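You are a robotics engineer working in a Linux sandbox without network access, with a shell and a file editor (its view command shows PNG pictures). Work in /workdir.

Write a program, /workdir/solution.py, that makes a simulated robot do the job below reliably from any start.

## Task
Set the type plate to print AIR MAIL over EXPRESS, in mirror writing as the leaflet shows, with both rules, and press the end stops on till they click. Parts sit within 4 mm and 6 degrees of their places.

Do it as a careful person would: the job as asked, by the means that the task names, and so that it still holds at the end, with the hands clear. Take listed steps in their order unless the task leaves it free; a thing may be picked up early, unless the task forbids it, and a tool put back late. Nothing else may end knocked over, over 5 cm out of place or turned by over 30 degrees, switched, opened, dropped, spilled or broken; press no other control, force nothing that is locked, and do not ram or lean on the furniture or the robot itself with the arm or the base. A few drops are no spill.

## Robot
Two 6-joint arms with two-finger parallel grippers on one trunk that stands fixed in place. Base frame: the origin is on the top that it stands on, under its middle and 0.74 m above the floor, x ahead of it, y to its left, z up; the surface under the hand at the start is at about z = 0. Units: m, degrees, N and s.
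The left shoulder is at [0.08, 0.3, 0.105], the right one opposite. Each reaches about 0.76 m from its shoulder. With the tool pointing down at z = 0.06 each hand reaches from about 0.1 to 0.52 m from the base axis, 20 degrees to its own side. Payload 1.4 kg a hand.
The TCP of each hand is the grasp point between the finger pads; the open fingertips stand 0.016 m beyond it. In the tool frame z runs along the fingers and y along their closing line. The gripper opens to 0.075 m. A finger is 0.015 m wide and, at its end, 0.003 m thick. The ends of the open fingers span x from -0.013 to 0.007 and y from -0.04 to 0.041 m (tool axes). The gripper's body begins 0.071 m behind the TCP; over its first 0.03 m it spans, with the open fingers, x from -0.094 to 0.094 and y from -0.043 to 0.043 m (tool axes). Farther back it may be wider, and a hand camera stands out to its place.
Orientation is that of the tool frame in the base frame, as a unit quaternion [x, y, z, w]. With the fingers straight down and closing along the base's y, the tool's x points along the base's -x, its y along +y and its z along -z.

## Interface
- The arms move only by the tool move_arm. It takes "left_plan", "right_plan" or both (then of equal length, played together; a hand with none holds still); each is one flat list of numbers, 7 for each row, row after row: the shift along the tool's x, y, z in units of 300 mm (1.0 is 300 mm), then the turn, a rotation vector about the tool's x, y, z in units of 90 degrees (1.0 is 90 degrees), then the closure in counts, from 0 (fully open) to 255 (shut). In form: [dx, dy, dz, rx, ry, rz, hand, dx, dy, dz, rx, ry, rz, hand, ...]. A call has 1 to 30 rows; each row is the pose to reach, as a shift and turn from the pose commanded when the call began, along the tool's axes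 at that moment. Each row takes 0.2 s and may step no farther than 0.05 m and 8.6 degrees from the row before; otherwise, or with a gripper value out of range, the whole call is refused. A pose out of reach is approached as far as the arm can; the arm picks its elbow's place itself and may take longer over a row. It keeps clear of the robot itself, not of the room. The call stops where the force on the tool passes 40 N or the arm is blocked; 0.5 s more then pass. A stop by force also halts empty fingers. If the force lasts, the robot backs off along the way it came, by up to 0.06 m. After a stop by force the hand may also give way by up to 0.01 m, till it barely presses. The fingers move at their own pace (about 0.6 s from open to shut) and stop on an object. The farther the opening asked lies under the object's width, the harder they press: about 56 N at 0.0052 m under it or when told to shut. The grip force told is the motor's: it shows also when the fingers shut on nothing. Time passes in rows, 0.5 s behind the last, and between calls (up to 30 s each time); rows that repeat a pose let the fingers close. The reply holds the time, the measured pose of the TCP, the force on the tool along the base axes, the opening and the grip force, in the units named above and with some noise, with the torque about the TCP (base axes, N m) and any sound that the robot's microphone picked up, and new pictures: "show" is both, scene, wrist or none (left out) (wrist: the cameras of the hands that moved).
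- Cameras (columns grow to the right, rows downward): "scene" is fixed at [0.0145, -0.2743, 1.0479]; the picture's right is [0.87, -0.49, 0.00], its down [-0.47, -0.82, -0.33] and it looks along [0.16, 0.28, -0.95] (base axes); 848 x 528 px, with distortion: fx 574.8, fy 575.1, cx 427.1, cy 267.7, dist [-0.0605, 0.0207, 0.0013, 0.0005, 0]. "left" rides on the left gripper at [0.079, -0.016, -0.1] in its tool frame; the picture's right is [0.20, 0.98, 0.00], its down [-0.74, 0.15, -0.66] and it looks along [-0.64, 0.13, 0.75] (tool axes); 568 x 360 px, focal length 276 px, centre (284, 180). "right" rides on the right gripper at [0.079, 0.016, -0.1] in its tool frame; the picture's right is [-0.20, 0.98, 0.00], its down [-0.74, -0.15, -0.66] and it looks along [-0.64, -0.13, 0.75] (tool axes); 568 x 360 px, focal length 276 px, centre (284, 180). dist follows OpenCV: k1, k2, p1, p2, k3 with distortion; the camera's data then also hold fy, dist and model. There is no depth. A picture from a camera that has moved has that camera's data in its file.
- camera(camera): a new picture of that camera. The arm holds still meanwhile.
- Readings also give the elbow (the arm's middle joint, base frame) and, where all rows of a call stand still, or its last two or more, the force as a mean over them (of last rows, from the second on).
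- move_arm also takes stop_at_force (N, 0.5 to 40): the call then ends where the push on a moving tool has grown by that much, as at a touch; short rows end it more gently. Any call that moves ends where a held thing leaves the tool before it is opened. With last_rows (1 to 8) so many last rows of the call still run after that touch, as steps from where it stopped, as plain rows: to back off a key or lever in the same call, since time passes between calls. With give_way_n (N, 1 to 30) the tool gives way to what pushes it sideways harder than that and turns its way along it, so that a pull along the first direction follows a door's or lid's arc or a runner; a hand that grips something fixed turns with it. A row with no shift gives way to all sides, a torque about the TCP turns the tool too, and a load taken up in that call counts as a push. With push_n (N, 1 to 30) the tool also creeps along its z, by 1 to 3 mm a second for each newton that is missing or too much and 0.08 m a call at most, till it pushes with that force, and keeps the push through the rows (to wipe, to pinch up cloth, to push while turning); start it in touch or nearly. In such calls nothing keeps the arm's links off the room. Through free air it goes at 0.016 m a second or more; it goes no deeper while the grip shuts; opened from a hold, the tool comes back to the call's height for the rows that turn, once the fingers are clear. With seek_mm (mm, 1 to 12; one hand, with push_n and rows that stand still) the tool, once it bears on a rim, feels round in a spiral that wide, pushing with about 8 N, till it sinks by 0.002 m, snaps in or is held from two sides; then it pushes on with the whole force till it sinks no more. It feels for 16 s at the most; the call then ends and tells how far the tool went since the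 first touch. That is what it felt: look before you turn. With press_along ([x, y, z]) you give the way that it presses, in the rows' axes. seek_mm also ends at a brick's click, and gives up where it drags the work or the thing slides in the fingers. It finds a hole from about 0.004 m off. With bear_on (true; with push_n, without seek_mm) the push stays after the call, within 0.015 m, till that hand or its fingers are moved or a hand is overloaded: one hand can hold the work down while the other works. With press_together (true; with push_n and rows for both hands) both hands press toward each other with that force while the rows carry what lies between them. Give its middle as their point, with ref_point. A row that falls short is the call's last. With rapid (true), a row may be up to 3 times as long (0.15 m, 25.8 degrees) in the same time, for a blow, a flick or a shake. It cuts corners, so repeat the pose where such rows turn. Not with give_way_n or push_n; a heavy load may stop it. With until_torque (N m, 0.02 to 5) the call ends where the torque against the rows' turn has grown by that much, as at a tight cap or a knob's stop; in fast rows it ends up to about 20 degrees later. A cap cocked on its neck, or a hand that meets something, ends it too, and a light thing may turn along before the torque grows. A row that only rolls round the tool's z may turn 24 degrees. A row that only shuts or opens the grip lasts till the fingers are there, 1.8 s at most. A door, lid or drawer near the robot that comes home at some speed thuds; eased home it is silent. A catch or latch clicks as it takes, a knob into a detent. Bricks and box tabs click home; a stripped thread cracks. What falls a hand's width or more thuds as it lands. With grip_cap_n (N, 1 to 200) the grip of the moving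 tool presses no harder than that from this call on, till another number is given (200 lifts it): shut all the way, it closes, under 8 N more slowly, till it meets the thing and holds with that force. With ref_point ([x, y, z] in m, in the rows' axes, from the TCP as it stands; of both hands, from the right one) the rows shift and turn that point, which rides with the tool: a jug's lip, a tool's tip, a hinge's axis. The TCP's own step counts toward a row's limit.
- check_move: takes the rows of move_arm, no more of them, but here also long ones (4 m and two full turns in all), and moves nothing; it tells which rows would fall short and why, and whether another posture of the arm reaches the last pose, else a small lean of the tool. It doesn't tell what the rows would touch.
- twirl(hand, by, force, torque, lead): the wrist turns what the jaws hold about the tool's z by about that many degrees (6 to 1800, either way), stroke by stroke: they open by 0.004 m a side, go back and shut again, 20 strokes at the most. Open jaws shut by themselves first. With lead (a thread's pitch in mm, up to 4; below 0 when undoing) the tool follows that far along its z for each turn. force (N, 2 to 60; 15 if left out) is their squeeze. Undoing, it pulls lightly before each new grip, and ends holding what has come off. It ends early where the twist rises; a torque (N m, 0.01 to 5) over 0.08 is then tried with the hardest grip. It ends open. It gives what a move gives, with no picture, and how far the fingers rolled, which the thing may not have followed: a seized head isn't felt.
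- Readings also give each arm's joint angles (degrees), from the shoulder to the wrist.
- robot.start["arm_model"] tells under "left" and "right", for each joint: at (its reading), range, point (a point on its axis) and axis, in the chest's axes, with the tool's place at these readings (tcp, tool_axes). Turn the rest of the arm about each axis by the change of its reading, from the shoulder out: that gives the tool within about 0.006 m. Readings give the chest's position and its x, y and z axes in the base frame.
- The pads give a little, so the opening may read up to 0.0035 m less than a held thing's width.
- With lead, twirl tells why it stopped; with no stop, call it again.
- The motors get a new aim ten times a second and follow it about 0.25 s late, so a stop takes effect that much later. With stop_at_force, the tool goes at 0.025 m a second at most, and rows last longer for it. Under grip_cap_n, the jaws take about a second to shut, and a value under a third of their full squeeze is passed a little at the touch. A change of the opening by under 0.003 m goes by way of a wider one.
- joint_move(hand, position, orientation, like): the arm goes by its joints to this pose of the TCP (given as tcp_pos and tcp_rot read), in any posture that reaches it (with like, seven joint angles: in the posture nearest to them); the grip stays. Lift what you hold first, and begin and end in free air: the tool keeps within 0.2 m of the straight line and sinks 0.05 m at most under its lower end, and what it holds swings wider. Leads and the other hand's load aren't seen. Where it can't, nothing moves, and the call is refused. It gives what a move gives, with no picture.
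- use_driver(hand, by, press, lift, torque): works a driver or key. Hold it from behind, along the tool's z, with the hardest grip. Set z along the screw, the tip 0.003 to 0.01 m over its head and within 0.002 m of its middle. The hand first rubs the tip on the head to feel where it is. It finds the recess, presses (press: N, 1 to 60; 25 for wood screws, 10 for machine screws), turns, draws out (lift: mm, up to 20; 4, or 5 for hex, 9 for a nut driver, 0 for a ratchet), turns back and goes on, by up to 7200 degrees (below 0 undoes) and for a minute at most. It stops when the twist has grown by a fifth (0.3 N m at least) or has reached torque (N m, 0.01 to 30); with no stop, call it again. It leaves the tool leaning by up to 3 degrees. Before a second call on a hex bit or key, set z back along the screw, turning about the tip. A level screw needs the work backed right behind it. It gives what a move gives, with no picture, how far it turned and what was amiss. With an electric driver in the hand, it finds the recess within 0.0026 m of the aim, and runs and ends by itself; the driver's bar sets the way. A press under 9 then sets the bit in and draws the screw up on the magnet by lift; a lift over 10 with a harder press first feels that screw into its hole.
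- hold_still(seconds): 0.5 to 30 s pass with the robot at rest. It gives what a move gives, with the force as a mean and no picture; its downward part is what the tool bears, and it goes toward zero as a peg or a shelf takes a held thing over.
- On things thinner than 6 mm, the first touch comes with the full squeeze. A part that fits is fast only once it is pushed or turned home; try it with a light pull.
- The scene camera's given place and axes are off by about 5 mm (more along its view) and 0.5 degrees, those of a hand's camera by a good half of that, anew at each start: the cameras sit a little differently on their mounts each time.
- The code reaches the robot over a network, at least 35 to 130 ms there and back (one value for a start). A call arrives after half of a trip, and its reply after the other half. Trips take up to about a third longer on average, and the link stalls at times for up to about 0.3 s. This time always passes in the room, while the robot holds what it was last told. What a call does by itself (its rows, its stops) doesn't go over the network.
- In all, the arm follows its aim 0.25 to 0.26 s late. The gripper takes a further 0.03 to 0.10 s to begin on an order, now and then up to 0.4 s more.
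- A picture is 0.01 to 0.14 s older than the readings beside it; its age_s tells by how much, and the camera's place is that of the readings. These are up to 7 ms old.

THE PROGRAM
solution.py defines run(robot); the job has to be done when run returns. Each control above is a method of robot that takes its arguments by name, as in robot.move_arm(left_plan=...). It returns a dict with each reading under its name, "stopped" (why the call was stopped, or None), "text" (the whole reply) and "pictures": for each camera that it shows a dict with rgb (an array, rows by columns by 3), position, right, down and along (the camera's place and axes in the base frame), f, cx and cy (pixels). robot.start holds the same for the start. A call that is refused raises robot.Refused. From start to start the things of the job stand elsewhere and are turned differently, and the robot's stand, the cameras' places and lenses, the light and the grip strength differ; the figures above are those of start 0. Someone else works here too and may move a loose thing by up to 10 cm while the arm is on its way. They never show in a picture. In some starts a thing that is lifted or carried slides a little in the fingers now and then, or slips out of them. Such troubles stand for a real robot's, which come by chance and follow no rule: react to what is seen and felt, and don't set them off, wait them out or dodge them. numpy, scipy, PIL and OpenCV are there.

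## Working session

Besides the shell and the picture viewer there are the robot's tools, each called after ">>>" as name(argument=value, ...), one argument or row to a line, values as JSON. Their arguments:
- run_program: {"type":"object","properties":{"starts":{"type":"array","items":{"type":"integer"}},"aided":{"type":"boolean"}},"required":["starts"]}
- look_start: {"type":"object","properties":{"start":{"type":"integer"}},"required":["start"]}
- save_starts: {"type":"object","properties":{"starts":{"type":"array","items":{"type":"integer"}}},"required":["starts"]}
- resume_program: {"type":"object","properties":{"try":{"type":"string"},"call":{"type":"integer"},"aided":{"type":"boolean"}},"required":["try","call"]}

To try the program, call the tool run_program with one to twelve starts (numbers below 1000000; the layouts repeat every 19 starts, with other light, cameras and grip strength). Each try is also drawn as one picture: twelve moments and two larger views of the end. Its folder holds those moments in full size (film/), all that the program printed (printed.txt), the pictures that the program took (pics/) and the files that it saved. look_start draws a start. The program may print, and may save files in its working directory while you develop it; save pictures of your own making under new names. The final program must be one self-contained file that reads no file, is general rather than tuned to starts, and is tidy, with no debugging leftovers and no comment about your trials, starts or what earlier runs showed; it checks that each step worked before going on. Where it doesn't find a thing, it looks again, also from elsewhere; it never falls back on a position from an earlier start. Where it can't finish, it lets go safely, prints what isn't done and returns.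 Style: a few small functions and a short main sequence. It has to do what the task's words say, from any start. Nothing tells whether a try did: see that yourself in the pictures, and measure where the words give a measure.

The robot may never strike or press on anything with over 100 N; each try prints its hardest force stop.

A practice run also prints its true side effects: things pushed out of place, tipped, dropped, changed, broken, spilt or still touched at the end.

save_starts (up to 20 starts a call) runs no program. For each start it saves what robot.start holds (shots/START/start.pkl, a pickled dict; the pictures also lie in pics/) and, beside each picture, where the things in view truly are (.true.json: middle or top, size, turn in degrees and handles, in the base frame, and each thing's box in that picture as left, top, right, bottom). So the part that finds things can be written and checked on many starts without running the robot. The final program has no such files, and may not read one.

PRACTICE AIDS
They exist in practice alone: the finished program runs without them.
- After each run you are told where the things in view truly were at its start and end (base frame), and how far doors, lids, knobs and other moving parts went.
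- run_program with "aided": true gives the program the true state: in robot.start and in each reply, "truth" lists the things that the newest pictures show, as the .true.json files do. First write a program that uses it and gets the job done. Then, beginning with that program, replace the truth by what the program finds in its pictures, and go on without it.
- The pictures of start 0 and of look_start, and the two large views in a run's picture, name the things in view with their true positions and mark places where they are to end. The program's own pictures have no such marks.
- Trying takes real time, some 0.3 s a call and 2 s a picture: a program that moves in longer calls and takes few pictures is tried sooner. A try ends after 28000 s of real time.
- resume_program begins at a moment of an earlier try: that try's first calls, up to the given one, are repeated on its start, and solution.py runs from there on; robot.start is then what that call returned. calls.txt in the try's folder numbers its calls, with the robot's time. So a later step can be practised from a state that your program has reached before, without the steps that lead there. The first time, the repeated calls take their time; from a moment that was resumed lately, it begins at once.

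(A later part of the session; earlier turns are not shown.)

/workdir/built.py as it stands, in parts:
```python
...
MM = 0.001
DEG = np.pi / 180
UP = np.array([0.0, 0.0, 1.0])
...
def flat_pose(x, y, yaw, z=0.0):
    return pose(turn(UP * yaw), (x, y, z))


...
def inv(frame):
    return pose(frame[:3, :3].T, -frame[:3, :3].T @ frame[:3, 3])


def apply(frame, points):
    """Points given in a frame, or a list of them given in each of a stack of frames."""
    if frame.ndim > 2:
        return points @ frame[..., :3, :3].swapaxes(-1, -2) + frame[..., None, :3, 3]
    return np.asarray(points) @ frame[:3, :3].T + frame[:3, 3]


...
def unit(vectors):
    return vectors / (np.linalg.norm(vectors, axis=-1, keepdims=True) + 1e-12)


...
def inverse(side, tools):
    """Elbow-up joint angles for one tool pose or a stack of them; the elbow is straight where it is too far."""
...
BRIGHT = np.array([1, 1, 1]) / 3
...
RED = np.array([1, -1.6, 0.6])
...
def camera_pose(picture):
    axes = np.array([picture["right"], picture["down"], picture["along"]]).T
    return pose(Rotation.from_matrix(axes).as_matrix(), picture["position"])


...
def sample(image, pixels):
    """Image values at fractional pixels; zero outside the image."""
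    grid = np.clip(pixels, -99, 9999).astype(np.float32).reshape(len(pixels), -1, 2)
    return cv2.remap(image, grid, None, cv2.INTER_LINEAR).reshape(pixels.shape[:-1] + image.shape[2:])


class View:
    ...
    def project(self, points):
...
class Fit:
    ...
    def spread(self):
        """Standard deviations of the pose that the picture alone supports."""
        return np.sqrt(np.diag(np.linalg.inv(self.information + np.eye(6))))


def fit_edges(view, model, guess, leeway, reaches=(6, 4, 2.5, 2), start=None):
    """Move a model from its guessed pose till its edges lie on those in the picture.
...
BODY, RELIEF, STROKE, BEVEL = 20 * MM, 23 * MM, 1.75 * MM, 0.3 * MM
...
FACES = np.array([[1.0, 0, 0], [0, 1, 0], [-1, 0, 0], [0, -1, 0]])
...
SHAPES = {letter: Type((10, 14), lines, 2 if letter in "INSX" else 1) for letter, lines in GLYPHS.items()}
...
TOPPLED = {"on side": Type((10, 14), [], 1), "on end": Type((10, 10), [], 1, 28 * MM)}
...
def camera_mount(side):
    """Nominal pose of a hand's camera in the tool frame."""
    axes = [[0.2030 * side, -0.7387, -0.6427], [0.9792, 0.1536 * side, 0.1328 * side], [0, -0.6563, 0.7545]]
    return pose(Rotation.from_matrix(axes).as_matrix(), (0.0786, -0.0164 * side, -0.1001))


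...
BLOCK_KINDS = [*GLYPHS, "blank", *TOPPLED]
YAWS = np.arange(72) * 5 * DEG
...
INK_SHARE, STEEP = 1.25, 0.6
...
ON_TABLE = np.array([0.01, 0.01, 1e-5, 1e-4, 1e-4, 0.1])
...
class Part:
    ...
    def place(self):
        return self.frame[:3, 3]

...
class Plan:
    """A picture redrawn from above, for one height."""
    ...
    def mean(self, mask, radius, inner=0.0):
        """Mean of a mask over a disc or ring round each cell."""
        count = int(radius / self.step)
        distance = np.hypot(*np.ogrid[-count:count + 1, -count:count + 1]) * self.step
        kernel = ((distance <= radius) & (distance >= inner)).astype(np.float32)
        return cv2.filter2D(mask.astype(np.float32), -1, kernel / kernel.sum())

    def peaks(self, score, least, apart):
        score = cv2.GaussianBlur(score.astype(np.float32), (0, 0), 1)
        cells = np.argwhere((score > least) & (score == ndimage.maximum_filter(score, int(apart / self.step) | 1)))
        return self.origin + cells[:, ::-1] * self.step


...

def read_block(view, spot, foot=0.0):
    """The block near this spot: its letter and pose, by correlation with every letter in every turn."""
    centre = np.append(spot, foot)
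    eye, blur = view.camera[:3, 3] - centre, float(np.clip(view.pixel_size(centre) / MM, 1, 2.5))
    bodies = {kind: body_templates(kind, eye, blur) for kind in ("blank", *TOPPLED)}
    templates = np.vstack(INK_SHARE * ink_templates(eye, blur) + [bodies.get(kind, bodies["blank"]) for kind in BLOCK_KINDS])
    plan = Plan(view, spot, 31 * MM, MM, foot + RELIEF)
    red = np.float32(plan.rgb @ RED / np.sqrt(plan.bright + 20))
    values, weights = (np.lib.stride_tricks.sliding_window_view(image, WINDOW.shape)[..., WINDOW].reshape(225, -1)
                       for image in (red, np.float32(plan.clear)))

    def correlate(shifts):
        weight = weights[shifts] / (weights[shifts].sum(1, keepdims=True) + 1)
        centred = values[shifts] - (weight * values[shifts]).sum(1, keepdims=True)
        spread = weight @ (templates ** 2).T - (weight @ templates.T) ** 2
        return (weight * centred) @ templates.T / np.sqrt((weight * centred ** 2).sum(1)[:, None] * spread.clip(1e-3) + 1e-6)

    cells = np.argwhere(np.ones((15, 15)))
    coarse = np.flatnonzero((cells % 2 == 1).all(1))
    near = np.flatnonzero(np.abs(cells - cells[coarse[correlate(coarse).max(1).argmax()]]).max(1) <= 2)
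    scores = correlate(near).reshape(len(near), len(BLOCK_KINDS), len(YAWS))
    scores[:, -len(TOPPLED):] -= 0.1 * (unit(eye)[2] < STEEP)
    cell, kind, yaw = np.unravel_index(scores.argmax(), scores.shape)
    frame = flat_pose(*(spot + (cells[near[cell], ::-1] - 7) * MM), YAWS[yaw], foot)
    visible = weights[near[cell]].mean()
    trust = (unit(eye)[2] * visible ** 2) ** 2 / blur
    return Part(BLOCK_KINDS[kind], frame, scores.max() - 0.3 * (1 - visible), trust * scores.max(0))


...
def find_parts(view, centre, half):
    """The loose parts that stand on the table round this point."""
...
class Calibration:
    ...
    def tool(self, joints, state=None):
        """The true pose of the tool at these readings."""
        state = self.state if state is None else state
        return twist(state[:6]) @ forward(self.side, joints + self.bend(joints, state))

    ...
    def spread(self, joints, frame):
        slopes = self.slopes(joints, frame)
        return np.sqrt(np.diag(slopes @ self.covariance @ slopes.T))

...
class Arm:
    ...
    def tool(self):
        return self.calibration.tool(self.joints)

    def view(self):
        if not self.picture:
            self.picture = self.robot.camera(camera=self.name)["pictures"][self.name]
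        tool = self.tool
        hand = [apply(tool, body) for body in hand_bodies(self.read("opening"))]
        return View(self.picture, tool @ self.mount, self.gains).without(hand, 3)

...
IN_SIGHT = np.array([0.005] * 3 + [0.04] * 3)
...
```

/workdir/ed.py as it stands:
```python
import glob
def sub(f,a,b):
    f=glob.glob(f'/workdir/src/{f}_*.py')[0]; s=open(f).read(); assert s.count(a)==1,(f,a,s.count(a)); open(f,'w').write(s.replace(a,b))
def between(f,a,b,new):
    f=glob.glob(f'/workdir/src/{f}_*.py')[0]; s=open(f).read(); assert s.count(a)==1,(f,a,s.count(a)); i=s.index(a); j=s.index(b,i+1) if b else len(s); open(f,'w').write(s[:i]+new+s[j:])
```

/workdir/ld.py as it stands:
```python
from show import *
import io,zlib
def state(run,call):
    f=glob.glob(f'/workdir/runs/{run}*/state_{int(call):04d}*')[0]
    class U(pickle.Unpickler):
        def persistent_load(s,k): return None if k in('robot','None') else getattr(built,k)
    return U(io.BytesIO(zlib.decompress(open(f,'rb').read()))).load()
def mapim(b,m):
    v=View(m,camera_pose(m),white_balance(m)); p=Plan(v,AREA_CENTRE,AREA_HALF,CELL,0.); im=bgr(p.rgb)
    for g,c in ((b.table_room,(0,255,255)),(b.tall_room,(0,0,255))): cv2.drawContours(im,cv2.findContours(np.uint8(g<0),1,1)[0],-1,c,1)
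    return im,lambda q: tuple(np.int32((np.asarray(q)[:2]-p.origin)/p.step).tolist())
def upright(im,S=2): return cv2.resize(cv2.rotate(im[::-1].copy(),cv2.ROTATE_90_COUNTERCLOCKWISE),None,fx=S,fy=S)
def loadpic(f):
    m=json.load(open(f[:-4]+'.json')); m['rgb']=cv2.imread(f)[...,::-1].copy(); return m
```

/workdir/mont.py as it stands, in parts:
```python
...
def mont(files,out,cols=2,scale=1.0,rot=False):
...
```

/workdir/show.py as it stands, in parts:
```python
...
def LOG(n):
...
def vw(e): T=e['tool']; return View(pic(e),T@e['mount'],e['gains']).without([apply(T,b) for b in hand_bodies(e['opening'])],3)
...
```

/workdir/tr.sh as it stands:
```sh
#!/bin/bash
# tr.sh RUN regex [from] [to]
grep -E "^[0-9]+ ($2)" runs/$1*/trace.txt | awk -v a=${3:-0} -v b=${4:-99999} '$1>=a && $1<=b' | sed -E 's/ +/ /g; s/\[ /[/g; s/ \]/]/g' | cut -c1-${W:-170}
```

```bash
cd /workdir && W=170 ./tr.sh 055 "move|setback|plan|seek|stroke" | head -150
```

```text
0 move rule cost 3.63 right (0.342,0.216,27) lean 35 w 10 mid 68 skew 0 rake spot (0.794,-0.044,-62)
7 plan R t=191.8 2.23 (0.821,-0.188,85) [-181.3 89.1 0.] (0.629,-0.034,64)
9 seek R t=200.2 blank(0.800,-0.118,20) 44 1.00 [11.2 -7.7 -0. 0. -0. 5.9]
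11 plan R t=200.2 2.74 (0.834,-0.192,85) [-180.5 90.6 0.] (0.644,-0.036,63)
13 seek R t=203.9 blank(0.814,-0.121,26) 44 1.00 [-0.9 -0.6 -0. 0. -0. -0.2]
15 stroke R t=209.9 0.00 [0.6 -2. 0.4] [-2.5, -0.3, -0.8]
16 stroke R t=212.3 0.31 [-0.6 -0.2 -1.6] [0.0, 0.8, -0.4]
17 stroke R t=213.8 0.00 [-0.3 -0.4 -0.2] [0.1, 0.4, 0.7]
18 stroke R t=215.1 0.00 [-0.8 -0.7 -2.5] [-1.3, 0.0, 0.8]
19 stroke R t=216.3 0.00 [0.3 0. 1.] [-1.8, 0.2, -0.2]
20 stroke R t=217.4 1.10 [0.2 -0.6 0.5] [0.5, 0.7, -1.1]
21 stroke R t=220.0 1.28 [-0.8 0.2 -7.4] [1.9, -0.3, -0.6]
22 stroke R t=222.5 0.00 [-0.6 0. -3.9] [2.4, -0.2, -0.5]
23 stroke R t=224.9 0.00 [-0.8 1.1 -2.] [1.7, 0.5, -0.6]
24 stroke R t=227.4 0.00 [-0.6 -0. -0.3] [1.4, -0.6, 0.0]
25 stroke R t=230.4 0.00 [0.2 -0.4 -0.6] [1.7, 0.1, 0.0]
26 stroke R t=233.5 0.00 [0.7 -0.1 -0.] [1.1, 0.3, -0.8]
27 stroke R t=235.5 0.00 [2. 0.4 4.3] [-1.2, -1.5, -0.4]
31 move blank cost 1.90 right (0.639,-0.031,-35) lean 45 w 20 mid 0 skew 0 None spot (0.345,0.135,-60)
32 setback the part is not the one expected
34 move blank cost 2.12 left (0.639,-0.031,-35) lean 45 w 28 mid 3 skew 0 None spot (0.390,0.180,30)
41 setback the hand does not get to the part
45 move blank cost 4.03 right (0.652,-0.031,-25) lean 50 w 20 mid 6 skew 0 None spot (0.300,0.135,30)
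46 setback the part is not the one expected
48 move blank cost 3.18 right (0.639,-0.031,-30) lean 45 w 20 mid 0 skew -15 None spot (0.345,0.135,-60)
49 setback the part is not the one expected
51 move blank cost 3.41 left (0.638,-0.031,-35) lean 45 w 28 mid 3 skew 15 None spot (0.390,0.180,30)
58 setback the hand does not get to the part
62 move blank cost 5.75 right (0.656,-0.028,-27) lean 50 w 20 mid 6 skew 0 None spot (0.300,0.135,30)
64 setback the part is not where it was
66 move blank cost 4.08 left (0.639,-0.031,-30) lean 45 w 28 mid 3 skew -15 None spot (0.390,0.180,30)
73 setback the hand does not get to the part
77 move blank cost 5.18 right (0.650,-0.028,-31) lean 45 w 20 mid 0 skew -15 None spot (0.345,0.135,-60)
85 move blank cost 0.11 left (0.347,0.139,120) lean 25 w 28 mid 3 skew 0 set spot None
112 move M cost 0.11 left (0.304,-0.010,80) lean 25 w 28 mid 3 skew 0 set spot None
145 move A cost 1.68 left (0.075,0.145,-10) lean -15 w 28 mid 3 skew 0 None spot (0.345,0.180,-120)
146 move A cost 1.69 left (0.075,0.145,-10) lean -15 w 28 mid 3 skew 0 None spot (0.300,0.135,30)
147 move A cost 2.02 left (0.075,0.145,-10) lean -30 w 28 mid 0 skew 0 None spot (0.300,0.135,30)
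148 move A cost 2.09 right (0.075,0.145,-10) lean -15 w 28 mid 3 skew 0 None spot (0.255,-0.045,-30)
149 move A cost 2.09 left (0.075,0.145,-10) lean 35 w 28 mid 3 skew 0 None spot (0.300,0.135,30)
150 move A cost 2.47 left (0.075,0.145,-10) lean 15 w 28 mid 3 skew -15 None spot (0.300,0.135,30)
151 move A cost 2.52 left (0.075,0.145,-10) lean 15 w 28 mid 3 skew 15 None spot (0.345,0.135,120)
152 move A cost 2.53 right (0.075,0.145,-10) lean 45 w 28 mid 3 skew 0 None spot (0.390,0.180,-150)
153 move A cost 2.53 left (0.075,0.145,-10) lean 15 w 28 mid 3 skew 15 None spot (0.300,0.135,30)
154 move A cost 2.56 left (0.075,0.145,-10) lean 0 w 28 mid 3 skew -15 None spot (0.300,0.135,30)
155 move A cost 2.56 left (0.075,0.145,-10) lean 0 w 28 mid 3 skew 15 None spot (0.300,0.135,30)
156 move A cost 2.57 left (0.075,0.145,-10) lean 0 w 28 mid 3 skew 15 None spot (0.345,0.135,120)
157 move A cost 2.62 left (0.075,0.145,-10) lean 25 w 28 mid 3 skew -15 None spot (0.300,0.135,30)
158 move A cost 2.85 left (0.075,0.145,-10) lean 0 w 28 mid 3 skew -15 None spot (0.345,0.135,120)
159 move A cost 2.96 left (0.075,0.145,-10) lean -15 w 28 mid 3 skew 15 None spot (0.345,0.180,-120)
161 setback the part lies otherwise
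163 move A cost 2.93 left (0.076,0.147,83) lean 25 w 20 mid 0 skew 15 None spot (0.345,0.000,150)
164 move A cost 2.97 left (0.076,0.147,83) lean -15 w 20 mid 0 skew -15 None spot (0.345,0.000,150)
172 move A cost 0.11 left (0.345,-0.001,150) lean 25 w 28 mid 3 skew 0 set spot None
202 move I cost 0.23 left (0.447,0.234,-100) lean 25 w 28 mid 3 skew 0 set spot None
232 move L cost 0.11 right (0.199,0.089,150) lean 25 w 28 mid 3 skew 0 set spot None
259 move E cost 0.35 left (0.263,0.038,105) lean 35 w 28 mid 3 skew 0 set spot None
292 move X cost 0.35 left (0.477,0.181,-175) lean 35 w 28 mid 3 skew 0 set spot None
319 move P cost 2.12 left (0.644,0.217,-160) lean 45 w 28 mid 3 skew 0 None spot (0.345,0.000,90)
327 move P cost 0.35 left (0.346,-0.000,90) lean 35 w 28 mid 3 skew 0 set spot None
369 move R cost 1.53 left (0.130,0.169,-150) lean 0 w 28 mid 3 skew 0 None spot (0.345,0.000,-150)
370 move R cost 1.54 left (0.130,0.169,-150) lean 0 w 28 mid 3 skew 0 None spot (0.345,0.135,120)
371 move R cost 1.55 left (0.130,0.169,-150) lean 15 w 28 mid 3 skew 0 None spot (0.345,0.000,90)
372 move R cost 1.64 left (0.130,0.169,-150) lean 15 w 28 mid 3 skew 0 None spot (0.210,0.000,30)
373 move R cost 1.84 right (0.130,0.169,-150) lean 35 w 20 mid 0 skew 0 None spot (0.345,0.000,60)
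381 move R cost 0.36 left (0.344,-0.000,60) lean 35 w 28 mid 3 skew 0 set spot None
408 move E cost 0.39 left (0.369,0.073,160) lean 35 w 28 mid 3 skew 0 set spot None
433 move rule cost 4.98 left (0.388,-0.133,-1) lean 35 w 10 mid 68 skew 0 rake spot (0.725,0.079,-91)
441 plan L t=975.9 3.63 (0.734,0.074,-101) [-83.7 -23.9 0.] (0.631,-0.008,-164)
443 seek L t=984.1 S(0.703,0.013,175) 51 0.94 [-7.3 2. -0. -0. 0. 3.3]
445 plan L t=984.1 3.17 (0.741,0.071,-101) [-107.7 -30.8 0.] (0.614,-0.017,-164)
447 seek L t=988.1 S(0.710,0.010,179) 52 0.96 [0.4 0.1 -0. 0. 0. 0.1]
449 stroke L t=994.1 0.00 [-1.4 -0.4 -2.1] [-1.4, 0.7, 0.3]
450 stroke L t=996.2 0.00 [1. -0.9 0.5] [-0.7, 1.0, 0.8]
451 stroke L t=997.8 0.54 [0.1 -1.2 1.] [0.3, -0.5, 0.5]
452 stroke L t=999.3 1.37 [-0. -0.3 -0.5] [0.2, 0.4, 0.7]
453 stroke L t=1000.3 0.51 [-0.2 -0.6 -0.5] [-0.5, 0.2, -0.4]
454 stroke L t=1001.5 0.00 [-0.9 0.7 -3.1] [-1.5, -0.1, 0.1]
455 stroke L t=1003.4 0.00 [1. 0.6 -3.] [-0.1, 1.1, -0.1]
456 stroke L t=1005.2 0.00 [-0.3 0.5 -2.1] [0.8, 0.4, -0.5]
457 stroke L t=1007.1 0.00 [0.4 -0.4 -1.9] [0.8, -0.2, -0.1]
458 stroke L t=1008.9 0.00 [-0.5 0.4 -1.6] [0.8, -1.2, -0.1]
459 stroke L t=1011.0 0.00 [0.2 0.5 -0.5] [1.9, -0.1, -0.7]
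460 stroke L t=1013.0 0.00 [0.2 -0.3 1.3] [-0.1, -0.7, 0.0]
461 stroke L t=1014.7 1.24 [-0.3 1.1 -0.4] [-1.2, -0.3, -0.1]
465 move S cost 0.79 right (0.596,-0.221,40) lean 35 w 28 mid 3 skew 0 set spot None
510 move S cost 3.47 right (0.615,-0.020,15) lean 45 w 28 mid 3 skew 15 None spot (0.390,0.180,90)
521 move S cost 0.36 right (0.391,0.181,90) lean 35 w 28 mid 3 skew 0 set spot None
546 move rule cost 0.01 left (0.346,-0.001,90) lean 15 w 10 mid 30 skew 0 set spot None
603 move rule cost 12.06 left (0.785,0.201,40) lean 54 w 10 mid 68 skew -40 None spot (0.480,0.180,0)
605 setback the part lies otherwise
607 move rule cost 1001.25 right (0.806,0.212,-139) lean 45 w 10 mid 30 skew 0 set spot None
608 setback the part is out of reach
610 move rule cost 1001.25 right (0.806,0.212,-139) lean 45 w 10 mid 30 skew 0 set spot None
611 setback the part is out of reach
613 move rule cost 1001.25 right (0.806,0.212,-139) lean 45 w 10 mid 30 skew 0 set spot None
614 setback the part is out of reach
616 move rule cost 1001.25 right (0.806,0.212,-139) lean 45 w 10 mid 30 skew 0 set spot None
617 setback the part is out of reach
619 move rule cost 1001.25 right (0.806,0.212,-139) lean 45 w 10 mid 30 skew 0 set spot None
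620 setback the part is out of reach
622 move rule cost 1001.25 right (0.806,0.212,-139) lean 45 w 10 mid 30 skew 0 set spot None
623 setback the part is out of reach
625 move rule cost 1001.25 right (0.806,0.212,-139) lean 45 w 10 mid 30 skew 0 set spot None
626 setback the part is out of reach
628 move rule cost 1001.25 right (0.806,0.212,-139) lean 45 w 10 mid 30 skew 0 set spot None
629 setback the part is out of reach
631 move rule cost 1001.25 right (0.806,0.212,-139) lean 45 w 10 mid 30 skew 0 set spot None
632 setback the part is out of reach
634 move rule cost 1001.25 right (0.806,0.212,-139) lean 45 w 10 mid 30 skew 0 set spot None
635 setback the part is out of reach
637 move rule cost 1001.25 right (0.806,0.212,-139) lean 45 w 10 mid 30 skew 0 set spot None
638 setback the part is out of reach
640 move rule cost 1001.25 right (0.806,0.212,-139) lean 45 w 10 mid 30 skew 0 set spot None
641 setback the part is out of reach
643 move rule cost 1001.25 right (0.806,0.212,-139) lean 45 w 10 mid 30 skew 0 set spot None
644 setback the part is out of reach
646 move rule cost 1001.25 right (0.806,0.212,-139) lean 45 w 10 mid 30 skew 0 set spot None
647 setback the part is out of reach
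649 move rule cost 1001.25 right (0.806,0.212,-139) lean 45 w 10 mid 30 skew 0 set spot None
650 setback the part is out of reach
652 move rule cost 1001.25 right (0.806,0.212,-139) lean 45 w 10 mid 30 skew 0 set spot None
653 setback the part is out of reach
655 move rule cost 1001.25 right (0.806,0.212,-139) lean 45 w 10 mid 30 skew 0 set spot None
656 setback the part is out of reach
658 move rule cost 1001.25 right (0.806,0.212,-139) lean 45 w 10 mid 30 skew 0 set spot None
659 setback the part is out of reach
661 move rule cost 1001.25 right (0.806,0.212,-139) lean 45 w 10 mid 30 skew 0 set spot None
662 setback the part is out of reach
664 move rule cost 1001.25 right (0.806,0.212,-139) lean 45 w 10 mid 30 skew 0 set spot None
665 setback the part is out of reach
667 move rule cost 1001.25 right (0.806,0.212,-139) lean 45 w 10 mid 30 skew 0 set spot None
668 setback the part is out of reach
670 move rule cost 1001.25 right (0.806,0.212,-139) lean 45 w 10 mid 30 skew 0 set spot None
671 setback the part is out of reach
673 move rule cost 1001.25 right (0.806,0.212,-139) lean 45 w 10 mid 30 skew 0 set spot None
674 setback the part is out of reach
```

```bash
cd /workdir && W=200 ./tr.sh 055 "" 27 86 | grep -v survey; ls runs/055*/state* | head -20
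```

```text
27 stroke R t=235.5 0.00 [2. 0.4 4.3] [-1.2, -1.5, -0.4]
29 held R t=243.8 [13, 13, 13, 0, 13, 0, 13] 1.00 [0. -0.6 0.2 0.1 -0.2 0.1]
31 move blank cost 1.90 right (0.639,-0.031,-35) lean 45 w 20 mid 0 skew 0 None spot (0.345,0.135,-60)
32 setback the part is not the one expected
34 move blank cost 2.12 left (0.639,-0.031,-35) lean 45 w 28 mid 3 skew 0 None spot (0.390,0.180,30)
35 part L t=287.5 blank(0.648,-0.029,-30) 42 1.00 [1.9 -0.6 -1.5 -0.6 0.1 2.5]
36 part L t=289.6 blank(0.648,-0.029,-27) 43 0.98 [2.7 -0.1 -0.7 -0.2 0.1 0.8]
37 part L t=291.5 blank(0.649,-0.030,-25) 43 0.98 [3.4 0.4 -0.4 -0.5 0.5 -0.5]
38 part L t=292.8 blank(0.651,-0.031,-25) 43 0.98 [0.2 0.2 -0.7 -0.5 0.7 -0.8]
39 part L t=294.0 blank(0.650,-0.030,-23) 41 0.93 [2.2 -0.1 -0.5 -0.6 0.7 -1.6]
40 part L t=295.3 blank(0.651,-0.031,-24) 42 0.95 [1.4 0.5 -0.2 -0.6 0.6 -1.1]
41 setback the hand does not get to the part
42 stopped L t=296.4 None [2.2, -0.6, 0.7]
43 stopped L t=298.3 None [-1.2, -0.5, 1.0]
45 move blank cost 4.03 right (0.652,-0.031,-25) lean 50 w 20 mid 6 skew 0 None spot (0.300,0.135,30)
46 setback the part is not the one expected
48 move blank cost 3.18 right (0.639,-0.031,-30) lean 45 w 20 mid 0 skew -15 None spot (0.345,0.135,-60)
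49 setback the part is not the one expected
51 move blank cost 3.41 left (0.638,-0.031,-35) lean 45 w 28 mid 3 skew 15 None spot (0.390,0.180,30)
52 part L t=349.7 blank(0.651,-0.029,-30) 44 1.00 [0.2 -0.9 -1.1 -0.3 0.1 3.3]
53 part L t=352.4 blank(0.649,-0.030,-25) 43 0.98 [3.3 0.9 -0.1 -0.5 0.5 0.8]
54 part L t=354.1 blank(0.653,-0.030,-24) 39 0.89 [0.8 1.7 -0.9 -0.4 0.8 0.3]
55 part L t=355.4 blank(0.652,-0.029,-21) 29 0.66 [7.8 3.6 -1.6 0.2 0.5 -1.3]
56 part L t=356.7 blank(0.656,-0.029,-25) 38 0.86 [0.6 0.8 -0.9 -0.5 0.7 -0.9]
57 part L t=358.0 blank(0.653,-0.028,-22) 29 0.66 [8.3 3.7 -1.4 0.2 0.4 -1.1]
58 setback the hand does not get to the part
59 stopped L t=359.3 None [-2.6, 0.3, 3.5]
60 stopped L t=361.2 None [1.7, -0.9, 1.6]
62 move blank cost 5.75 right (0.656,-0.028,-27) lean 50 w 20 mid 6 skew 0 None spot (0.300,0.135,30)
63 part R t=379.2 blank(0.656,-0.028,-27) 15 0.34 [3.1 3.4 6.8 0.3 -2. 1.1]
64 setback the part is not where it was
66 move blank cost 4.08 left (0.639,-0.031,-30) lean 45 w 28 mid 3 skew -15 None spot (0.390,0.180,30)
67 part L t=396.2 blank(0.654,-0.032,-30) 44 1.00 [-3. -1. -0.1 -0.8 0. 1.9]
68 part L t=398.9 blank(0.651,-0.031,-28) 42 0.95 [1.8 1.2 0.1 -0.5 -0.1 -0.1]
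69 part L t=400.4 blank(0.654,-0.031,-27) 44 1.00 [-0.6 -0.6 -0.6 -0.2 -0.1 -0.8]
70 part L t=401.6 blank(0.650,-0.030,-30) 40 0.91 [1.9 1. -0.5 -0.2 0.2 1.3]
71 part L t=402.9 blank(0.651,-0.028,-30) 43 0.98 [2.5 -0.7 -0.4 -0.3 -0.1 1.4]
72 part L t=404.2 blank(0.651,-0.029,-30) 43 0.98 [1.5 -0.5 -0.9 -0.4 0.2 1.3]
73 setback the hand does not get to the part
74 stopped L t=405.2 None [-0.4, 0.2, 2.4]
75 stopped L t=407.2 None [-0.5, 0.0, 0.1]
77 move blank cost 5.18 right (0.650,-0.028,-31) lean 45 w 20 mid 0 skew -15 None spot (0.345,0.135,-60)
78 part R t=424.7 blank(0.650,-0.028,-31) 40 0.91 [1.7 -2.6 -1.7 -0.6 -0.2 3.9]
79 part R t=426.8 blank(0.648,-0.032,-28) 35 0.80 [3.2 1.2 -1.6 -0. -0.2 1.]
80 part R t=428.5 blank(0.649,-0.034,-29) 33 0.75 [0.1 1.9 -1.7 -0.8 0.8 0.9]
81 grasp R t=428.5 [-0. -0.2 0.4 0.3 -0. -0.]
82 grip R t=430.0 -1.10
83 held R t=431.6 [12, 11, 12, 10, 12, 0, 12] 0.57 [0.3 -0. 0.2 -0. 0. 0.1]
84 held R t=435.5 [12, 12, 6, 12, 6, 0, 10] 0.63 [0.1 0.3 1.9 -0. -0. 0.]
85 move blank cost 0.11 left (0.347,0.139,120) lean 25 w 28 mid 3 skew 0 set spot None
86 part L t=454.0 blank(0.350,0.142,120) 44 1.00 [-2.1 -0.6 -1.1 -0. 0.1 1.2]
runs/055_start16/state_0000_blank.z
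runs/055_start16/state_0043_blank.z
runs/055_start16/state_0050_blank.z
runs/055_start16/state_0065_blank.z
runs/055_start16/state_0072_blank.z
runs/055_start16/state_0079_blank.z
runs/055_start16/state_0094_blank.z
runs/055_start16/state_0102_blank.z
runs/055_start16/state_0117_blank.z
runs/055_start16/state_0131_blank.z
runs/055_start16/state_0151_M.z
runs/055_start16/state_0171_A.z
runs/055_start16/state_0207_A.z
runs/055_start16/state_0222_A.z
runs/055_start16/state_0241_I.z
runs/055_start16/state_0259_L.z
runs/055_start16/state_0279_E.z
runs/055_start16/state_0300_X.z
runs/055_start16/state_0318_P.z
runs/055_start16/state_0332_P.z
```

```bash
cd /workdir && grep -nE "^(3[89]|4[0-9]|50|6[5-9]|7[0-9]) " runs/055*/texts.txt | cut -c1-200; ls runs/055*/pics | sed -n 1,200p | grep png | tr '\n' ' '
```

```text
38:38 #30 move_arm time_s: 252.8 | right joints allow a turn about the tool's z of: [80.0, -170.0]
39:39 #30 move_arm time_s: 254.4 | right joints allow a turn about the tool's z of: [120.0, -130.0]
40:40 #30 move_arm time_s: 258.1 | right joints allow a turn about the tool's z of: [120.0, -130.0]
41:41 #30 camera taken
42:42 #31 move_arm time_s: 266.0 | right joints allow a turn about the tool's z of: [110.0, -120.0]
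43:43 #31 move_arm time_s: 267.2 | right joints allow a turn about the tool's z of: [110.0, -120.0]
44:44 #32 check_move every row is in reach
45:45 #32 check_move every row is in reach
46:46 #32 move_arm time_s: 270.3 | right joints allow a turn about the tool's z of: [110.0, -120.0]
47:47 #32 move_arm time_s: 272.3 | right joints allow a turn about the tool's z of: [140.0, -90.0]
48:48 #33 move_arm time_s: 276.2 | right joints allow a turn about the tool's z of: [120.0, -130.0]
49:49 #33 move_arm time_s: 279.6 | right joints allow a turn about the tool's z of: [120.0, -130.0]
50:50 #33 camera taken
65:65 #44 camera taken
66:66 #46 check_move every row is in reach
67:67 #46 check_move every row is in reach
68:68 #46 move_arm time_s: 314.4 | right joints allow a turn about the tool's z of: [160.0, -80.0]
69:69 #46 move_arm time_s: 316.7 | right joints allow a turn about the tool's z of: [0.0, -80.0]
70:70 #47 move_arm time_s: 320.6 | right joints allow a turn about the tool's z of: [120.0, -130.0]
71:71 #47 move_arm time_s: 324.0 | right joints allow a turn about the tool's z of: [120.0, -130.0]
72:72 #47 camera taken
73:73 #49 check_move every row is in reach
74:74 #49 check_move every row is in reach
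75:75 #49 move_arm time_s: 333.4 | right joints allow a turn about the tool's z of: [130.0, -100.0]
76:76 #49 move_arm time_s: 335.0 | right joints allow a turn about the tool's z of: [130.0, -100.0]
77:77 #50 move_arm time_s: 338.7 | right joints allow a turn about the tool's z of: [120.0, -130.0]
78:78 #50 move_arm time_s: 342.1 | right joints allow a turn about the tool's z of: [120.0, -130.0]
79:79 #50 camera taken
124_left.png 132_right.png 133_right.png 135_right.png 137_right.png 138_right.png 140_right.png 141_right.png 142_right.png 160_scene.png 161_right.png 166_right.png 172_scene.png 174_right.png 178_right.png 182_scene.png 185_left.png 186_left.png 187_left.png 188_left.png 189_left.png 190_left.png 198_scene.png 202_right.png 206_scene.png 210_right.png 214_scene.png 217_left.png 218_left.png 219_left.png 220_left.png 221_left.png 222_left.png 230_scene.png 234_right.png 235_right.png 239_scene.png 242_left.png 243_left.png 244_left.png 245_left.png 246_left.png 247_left.png 255_scene.png 259_right.png 260_right.png 261_right.png 263_right.png 264_right.png 270_right.png 276_left.png 277_left.png 278_left.png 280_left.png 282_left.png 283_left.png 284_left.png 285_left.png 286_left.png 287_left.png 288_left.png 291_left.png 295_left.png 296_left.png 297_left.png 300_left.png 301_left.png 302_left.png 303_left.png 304_left.png 305_left.png 306_left.png 307_left.png 308_left.png 309_left.png 312_left.png 346_left.png 349_scene.png 354_left.png 355_left.png 356_left.png 358_left.png 359_left.png 364_left.png 368_left.png 370_left.png 371_left.png 373_left.png 374_left.png 375_left.png 376_left.png 377_left.png 378_left.png 379_left.png 380_left.png 381_left.png 384_left.png 387_left.png 389_left.png 390_left.png 
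```

```bash
cd /workdir && cat > t71.py <<'EOF'
from ld import *
np.set_printoptions(precision=3,suppress=True)
ims=[]
for call,f in ((43,'166'),(43,'178'),(65,'202'),(72,'210')):
    job=state('055',call); a=job.arms[1] if job.arms[1].name=='right' else job.arms[0]
    p=loadpic(f'runs/055_start16/pics/{f}_right.png')
    a.picture=p; a.joints=inverse(a.side,camera_pose(p)@inv(camera_mount(a.side))); a.reply['right_opening']=.036
    v=a.view(); c=np.array([.645,-.03,0])
    F=find_parts(v,c,.13)
    print(f,[(q.kind,q.place[:2].round(3).tolist(),round(float(q.score),2),round(float(unit(v.camera[:3,3]-q.place)[2]),2)) for q in F])
    pl=Plan(v,c,.13,MM,0.6*BODY)
    ims.append(np.hstack([bgr(p['rgb']),cv2.resize(upright(bgr(pl.rgb),1),(360,360))]))
mont(ims,'v/m.png',2)
EOF
python3 t71.py
```

```text
166 []
178 [('on end', [0.636, -0.049], 0.86, 0.56), ('S', [0.702, -0.001], 0.91, 0.39), ('T', [0.712, 0.009], 0.84, 0.37), ('on end', [0.696, 0.073], 0.79, 0.32), ('stop', [0.713, 0.1], 0.72, 0.29)]
202 [('on end', [0.7, 0.023], 0.88, 0.36)]
210 [('on end', [0.634, -0.042], 0.86, 0.53), ('E', [0.698, 0.002], 0.85, 0.37), ('T', [0.714, 0.014], 0.79, 0.35), ('on end', [0.653, 0.025], 0.76, 0.4), ('E', [0.676, 0.057], 0.9, 0.34), ('stop', [0.711, 0.1], 0.64, 0.29)]
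```

View /workdir/v/m.png

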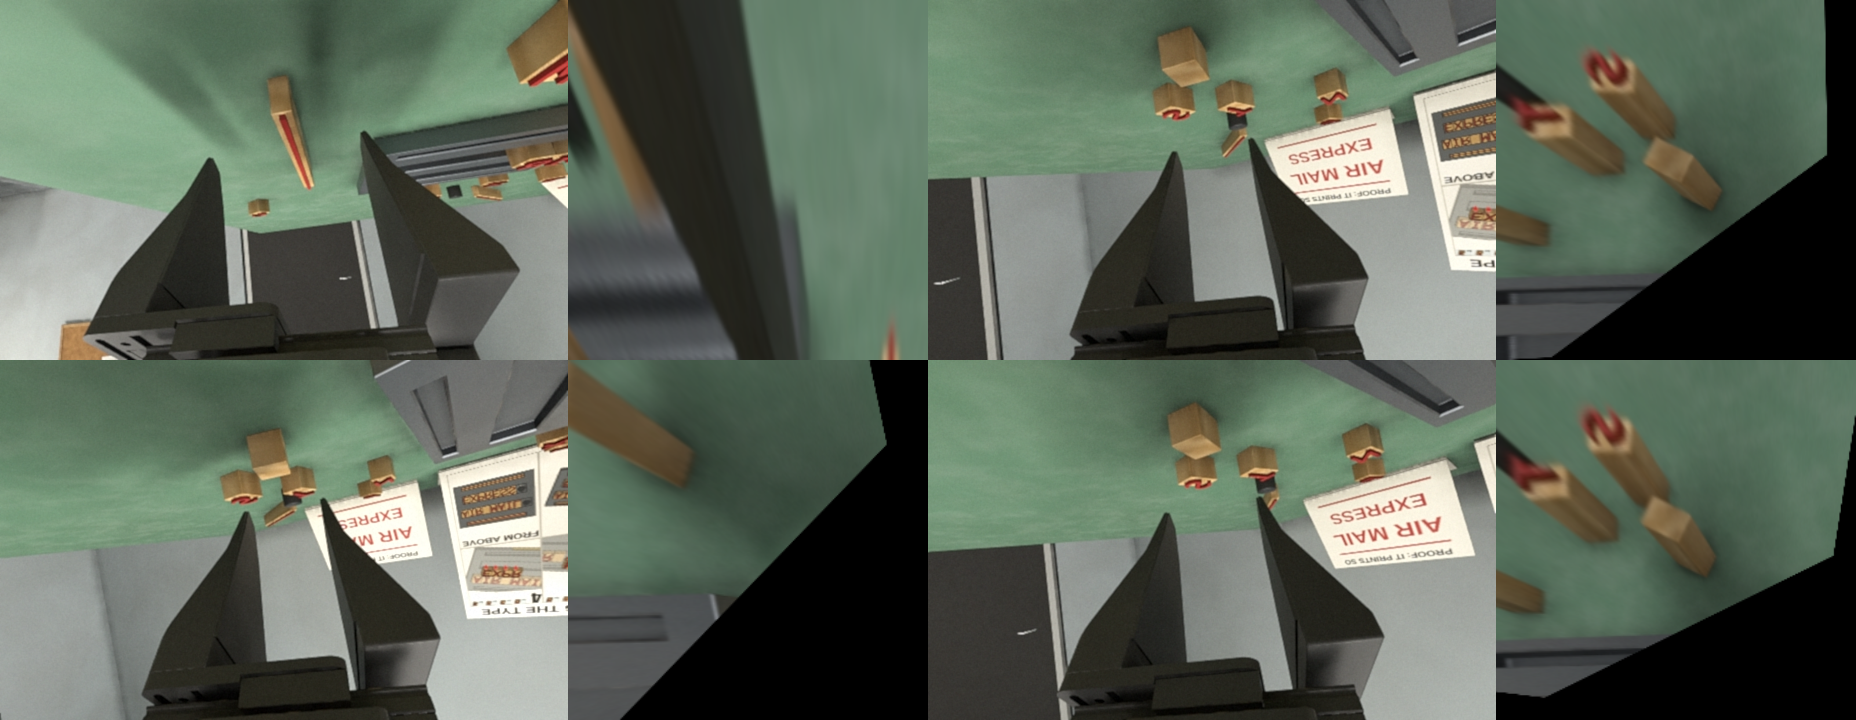

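```bash
cd /workdir && cat > p5.py <<'EOF'
from ed import *
sub('e','def read_block(view, spot, foot=0.0):','def read_block(view, spot, foot=0.0, retries=3):')
sub('e','''    scores[:, -len(TOPPLED):] -= 0.1 * (unit(eye)[2] < STEEP)
''','')
sub('e','''        return (weight * centred) @ templates.T / np.sqrt((weight * centred ** 2).sum(1)[:, None] * spread.clip(1e-3) + 1e-6)
''','''        return (weight * centred) @ templates.T / np.sqrt((weight * centred ** 2).sum(1)[:, None] * spread.clip(1e-3) + 1e-6)
''')
sub('e','''    plan = Plan(view, spot, 31 * MM, MM, foot + RELIEF)
''','''    templates[-len(TOPPLED) * len(YAWS):] *= unit(eye)[2] > STEEP
    plan = Plan(view, spot, 31 * MM, MM, foot + RELIEF)
''')
sub('e','''    visible = weights[near[cell]].mean()
''','''    if retries and np.abs(cells[near[cell]] - 7).max() == 7:
        return read_block(view, frame[:2, 3], foot, retries - 1)
    visible = weights[near[cell]].mean()
''')
EOF
python3 p5.py; sed -i "s/((43,'166'),(43,'178'),(65,'202'),(72,'210'))/((43,'174'),(43,'178'),(50,'202'),(72,'210'),(102,'234'),(102,'235'),(131,'259'),(131,'260'))/" t71.py; python3 t71.py
```

```text
174 [('S', [0.701, 0.002], 0.95, 0.37), ('S', [0.701, 0.002], 0.95, 0.37), ('T', [0.67, 0.046], 0.9, 0.37), ('T', [0.67, 0.046], 0.91, 0.37), ('N', [0.612, 0.105], 0.82, 0.36), ('stop', [0.709, 0.1], 0.73, 0.29)]
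178 [('S', [0.704, 0.001], 0.97, 0.38), ('S', [0.704, 0.001], 0.97, 0.38), ('A', [0.676, 0.051], 0.9, 0.36), ('T', [0.68, 0.055], 0.89, 0.35), ('N', [0.615, 0.105], 0.88, 0.33), ('stop', [0.713, 0.1], 0.72, 0.29)]
202 []
210 [('S', [0.702, 0.004], 0.96, 0.37), ('S', [0.703, 0.005], 0.96, 0.37), ('T', [0.673, 0.05], 0.9, 0.35), ('A', [0.675, 0.056], 0.91, 0.35), ('N', [0.612, 0.109], 0.88, 0.33), ('stop', [0.711, 0.1], 0.64, 0.29)]
234 []
235 [('S', [0.702, 0.006], 0.96, 0.36), ('S', [0.703, 0.006], 0.96, 0.36), ('T', [0.67, 0.05], 0.9, 0.37), ('T', [0.67, 0.05], 0.9, 0.37), ('N', [0.611, 0.109], 0.91, 0.36), ('stop', [0.705, 0.1], 0.77, 0.3)]
259 [('S', [0.705, 0.006], 0.96, 0.36), ('S', [0.705, 0.006], 0.96, 0.36), ('T', [0.675, 0.052], 0.9, 0.35), ('A', [0.676, 0.057], 0.9, 0.34), ('N', [0.614, 0.112], 0.88, 0.32)]
260 [('S', [0.705, 0.002], 0.87, 0.28), ('I', [0.679, 0.058], 0.82, 0.25), ('R', [0.614, 0.102], 0.87, 0.24), ('R', [0.615, 0.104], 0.88, 0.24)]
```

```bash
cd /workdir && cat > t72.py <<'EOF'
from ld import *
np.set_printoptions(precision=3,suppress=True)
ims=[]
for call,f in ((43,'174'),(43,'178'),(72,'210'),(131,'259'),(65,'202'),(102,'234')):
    job=state('055',call); a=job.arms[1] if job.arms[1].name=='right' else job.arms[0]
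    p=loadpic(f'runs/055_start16/pics/{f}_right.png')
    a.picture=p; a.joints=inverse(a.side,camera_pose(p)@inv(camera_mount(a.side))); a.reply['right_opening']=.036
    v=a.view(); c=np.array([.645,-.03,0])
    print(f,v.camera[:3,3],a.tool[:3,3])
    plan = Plan(v, c, .13, 2 * MM, 0.6 * BODY)
    score = plan.mean(plan.warm, 13 * MM) - plan.mean(plan.warm, 32 * MM, 24 * MM)
    alone = plan.mean(plan.green, 36 * MM, 26 * MM) > 0.3
    print(plan.peaks(score * alone, 0.55, 30 * MM).round(3).tolist())
    fit=max((fit_edges(v, SHAPES['blank'].edges, flat_pose(.65+x,-.03+y,-28*DEG), ON_TABLE, (8, 5, 3, 2)) for x in(-.012,0,.012) for y in (-.012,0,.012)),key=lambda f:f.hits)
    print('  fit',fit.frame[:2,3],fit.hits,fit.share)
    u=unit((fit.frame[:3,3]-v.camera[:3,3])[:2])
    for d in (-.021,-.014,-.007,0,.007,.014):
        q=read_block(v,fit.frame[:2,3]+d*u,0.,0); print('  ',d,q.kind,((q.place-fit.frame[:3,3])[:2]*1000).round(),round(float(q.score),2),'blank',round(float(q.evidence[BLOCK_KINDS.index('blank')].max()/q.evidence.max()*q.score),2))
EOF
python3 t72.py
```

```text
174 [ 0.517 -0.074  0.078] [ 0.641 -0.036  0.064]
[[0.639, -0.038], [0.691, -0.002], [0.725, 0.012], [0.657, 0.034], [0.689, 0.062], [0.605, 0.092]]
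  fit [ 0.648 -0.034] 28 0.6363636363636364
   -0.021 L [-13.  -4.] 0.68 blank 0.67
   -0.014 E [-8. -3.] 0.71 blank 0.71
   -0.007 E [-8. -3.] 0.71 blank 0.7
   0 blank [-5. -2.] 0.7 blank 0.7
   0.007 L [-0. -1.] 0.65 blank 0.65
   0.014 E [ 6. 10.] 0.59 blank 0.51
178 [ 0.539 -0.146  0.092] [ 0.626 -0.05   0.081]
[[0.643, -0.042], [0.695, -0.008], [0.719, 0.016], [0.665, 0.03], [0.689, 0.068], [0.611, 0.088]]
  fit [ 0.649 -0.035] 35 0.7954545454545454
   -0.021 E [-8. -8.] 0.74 blank 0.72
   -0.014 E [-6. -6.] 0.74 blank 0.73
   -0.007 E [-6. -7.] 0.74 blank 0.72
   0 E [-6. -7.] 0.74 blank 0.72
   0.007 blank [-2. -2.] 0.7 blank 0.7
   0.014 E [5. 3.] 0.56 blank 0.48
210 [ 0.52  -0.129  0.089] [ 0.622 -0.049  0.075]
[[0.641, -0.038], [0.691, -0.004], [0.721, 0.02], [0.659, 0.032], [0.683, 0.06], [0.607, 0.092]]
  fit [ 0.647 -0.032] 35 0.7954545454545454
   -0.021 E [-10.  -8.] 0.69 blank 0.66
   -0.014 E [-8. -6.] 0.69 blank 0.67
   -0.007 E [-9. -7.] 0.69 blank 0.66
   0 E [-7. -6.] 0.69 blank 0.66
   0.007 E [2. 2.] 0.63 blank 0.59
   0.014 E [4. 4.] 0.63 blank 0.56
259 [ 0.526 -0.123  0.085] [ 0.629 -0.045  0.07 ]
[[0.641, -0.038], [0.695, -0.002], [0.725, 0.022], [0.661, 0.034], [0.687, 0.066], [0.607, 0.092]]
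  fit [ 0.649 -0.032] 38 0.8636363636363636
   -0.021 E [-10.  -9.] 0.69 blank 0.67
   -0.014 E [-7. -6.] 0.69 blank 0.68
   -0.007 E [-8. -6.] 0.7 blank 0.67
   0 E [-7. -6.] 0.69 blank 0.66
   0.007 E [3. 3.] 0.63 blank 0.61
   0.014 E [4. 4.] 0.63 blank 0.58
202 [ 0.574 -0.169  0.089] [ 0.642 -0.059  0.092]
[[0.705, 0.028]]
  fit [ 0.638 -0.042] 0 0.0
   -0.021 T [ -2. -12.] 0.02 blank -0.06
   -0.014 P [ 1. -6.] 0.15 blank 0.04
   -0.007 P [ 4. -4.] 0.23 blank 0.14
   0 P [ 7. -3.] 0.32 blank 0.22
   0.007 P [10. -1.] 0.37 blank 0.3
   0.014 P [13.  6.] 0.36 blank 0.32
234 [ 0.565 -0.165  0.079] [ 0.639 -0.058  0.076]
[[0.665, -0.02], [0.695, 0.072], [0.711, 0.1]]
  fit [ 0.67  -0.012] 17 0.38636363636363635
   -0.021 E [-16. -24.] 0.66 blank 0.6
   -0.014 L [-11. -19.] 0.65 blank 0.59
   -0.007 L [ -8. -13.] 0.63 blank 0.56
   0 L [-4. -7.] 0.61 blank 0.54
   0.007 L [-1. -1.] 0.57 blank 0.5
   0.014 L [2. 5.] 0.5 blank 0.43
```

```bash
cd /workdir && cat > t73.py <<'EOF'
from ld import *
import collections
np.set_printoptions(precision=2,suppress=True)
out=[]
for d in sorted(glob.glob('runs/0[345]*_start*')):
    if not os.path.exists(d+'/log.pkl'): continue
    try: L=LOG(d[5:])
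    except Exception: continue
    E=[e for e in L if e['tag']=='part' and e.get('kind')=='blank' and e.get('file')]
    for e in E[:1]+E[2:3]:
        v=vw(e); F=e['frame']; fit=fit_edges(v,SHAPES['blank'].edges,F,IN_SIGHT,(8,4,3,2))
        if fit.share<.8: continue
        F=fit.frame; eye=apply(inv(F),v.camera[:3,3])
        red=np.float32(v.rgb@RED/np.sqrt(v.rgb@BRIGHT+20))
        g=lambda P: float(np.median(sample(red,v.project(apply(F,np.array(P))))))
        top=g([[x,y,.02] for x in (-.005,0,.005) for y in (-.008,0,.008)])
        sides=[g([f*[.01,.014,0]+np.cross(UP,f)*s+UP*z for s in(-.005,0,.005) for z in (.005,.01,.015)]) for f in FACES if (eye-f*[.01,.014,0])@f>.02]
        gr=g([[x,y,0] for x in (-.04,.04) for y in (-.04,0,.04)])
        print(d[5:],e['h'],round(unit(eye)[2],2),'top',round((top-gr),2),'sides',np.array(sides)-gr)
EOF
python3 t73.py | awk 'NR%2==1' | head -50
```

```text
030_start1 right 0.77 top 0.98 sides [0.62]
030_start4 right 0.81 top 2.91 sides [2.82]
030_start7 right 0.82 top 2.0 sides [1.41]
030_start8 right 0.83 top 3.15 sides [2.38]
031_start10 right 0.83 top 2.97 sides [2.18]
031_start12 right 0.83 top 2.99 sides [2.38]
031_start13 right 0.84 top 2.98 sides [2.7]
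031_start15 right 0.81 top 3.3 sides [3.18]
031_start17 right 0.83 top 2.81 sides [2.21]
031_start9 right 0.82 top 2.96 sides [2.4]
035_start11 right 0.5 top 3.36 sides [3.01]
035_start18 right 0.76 top 1.54 sides [1.42]
038_start0 right 0.99 top 3.25 sides []
039_start12 right 0.85 top 2.76 sides [2.25]
039_start15 right 0.81 top 3.4 sides [3.23]
039_start17 right 0.84 top 2.92 sides [2.4]
039_start5 right 0.84 top 2.62 sides [2.32]
039_start6 right 0.66 top 3.31 sides [3.15]
040_start102 right 0.84 top 1.75 sides [1.5]
040_start103 right 0.83 top 2.91 sides [2.55]
040_start104 right 0.81 top 2.91 sides [2.27]
040_start105 right 0.83 top 3.43 sides [2.37]
040_start108 right 0.84 top 3.09 sides [2.74]
040_start114 right 0.83 top 3.07 sides [2.49]
040_start115 right 0.84 top 1.7 sides [1.45]
040_start116 right 0.83 top 2.86 sides [2.44]
040_start117 right 0.73 top 3.06 sides [2.69]
040_start118 right 0.82 top 3.39 sides [3.08]
041_start0 right 0.83 top 2.71 sides [2.41]
041_start9 right 0.81 top 2.96 sides [2.38]
042_start0 right 0.83 top 2.91 sides [2.49]
042_start9 right 0.81 top 3.15 sides [2.59]
046_start16 right 0.63 top 3.39 sides [3.13 3.07]
047_start16 right 0.63 top 3.3 sides [3.01 2.94]
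049_start16 right 0.63 top 3.36 sides [3.03 3.  ]
053_start16 right 0.44 top 3.57 sides [3.41 2.75]
054_start16 right 0.44 top 3.54 sides [3.46 2.69]
055_start16 right 0.57 top 3.6 sides [3.26 2.57]
```

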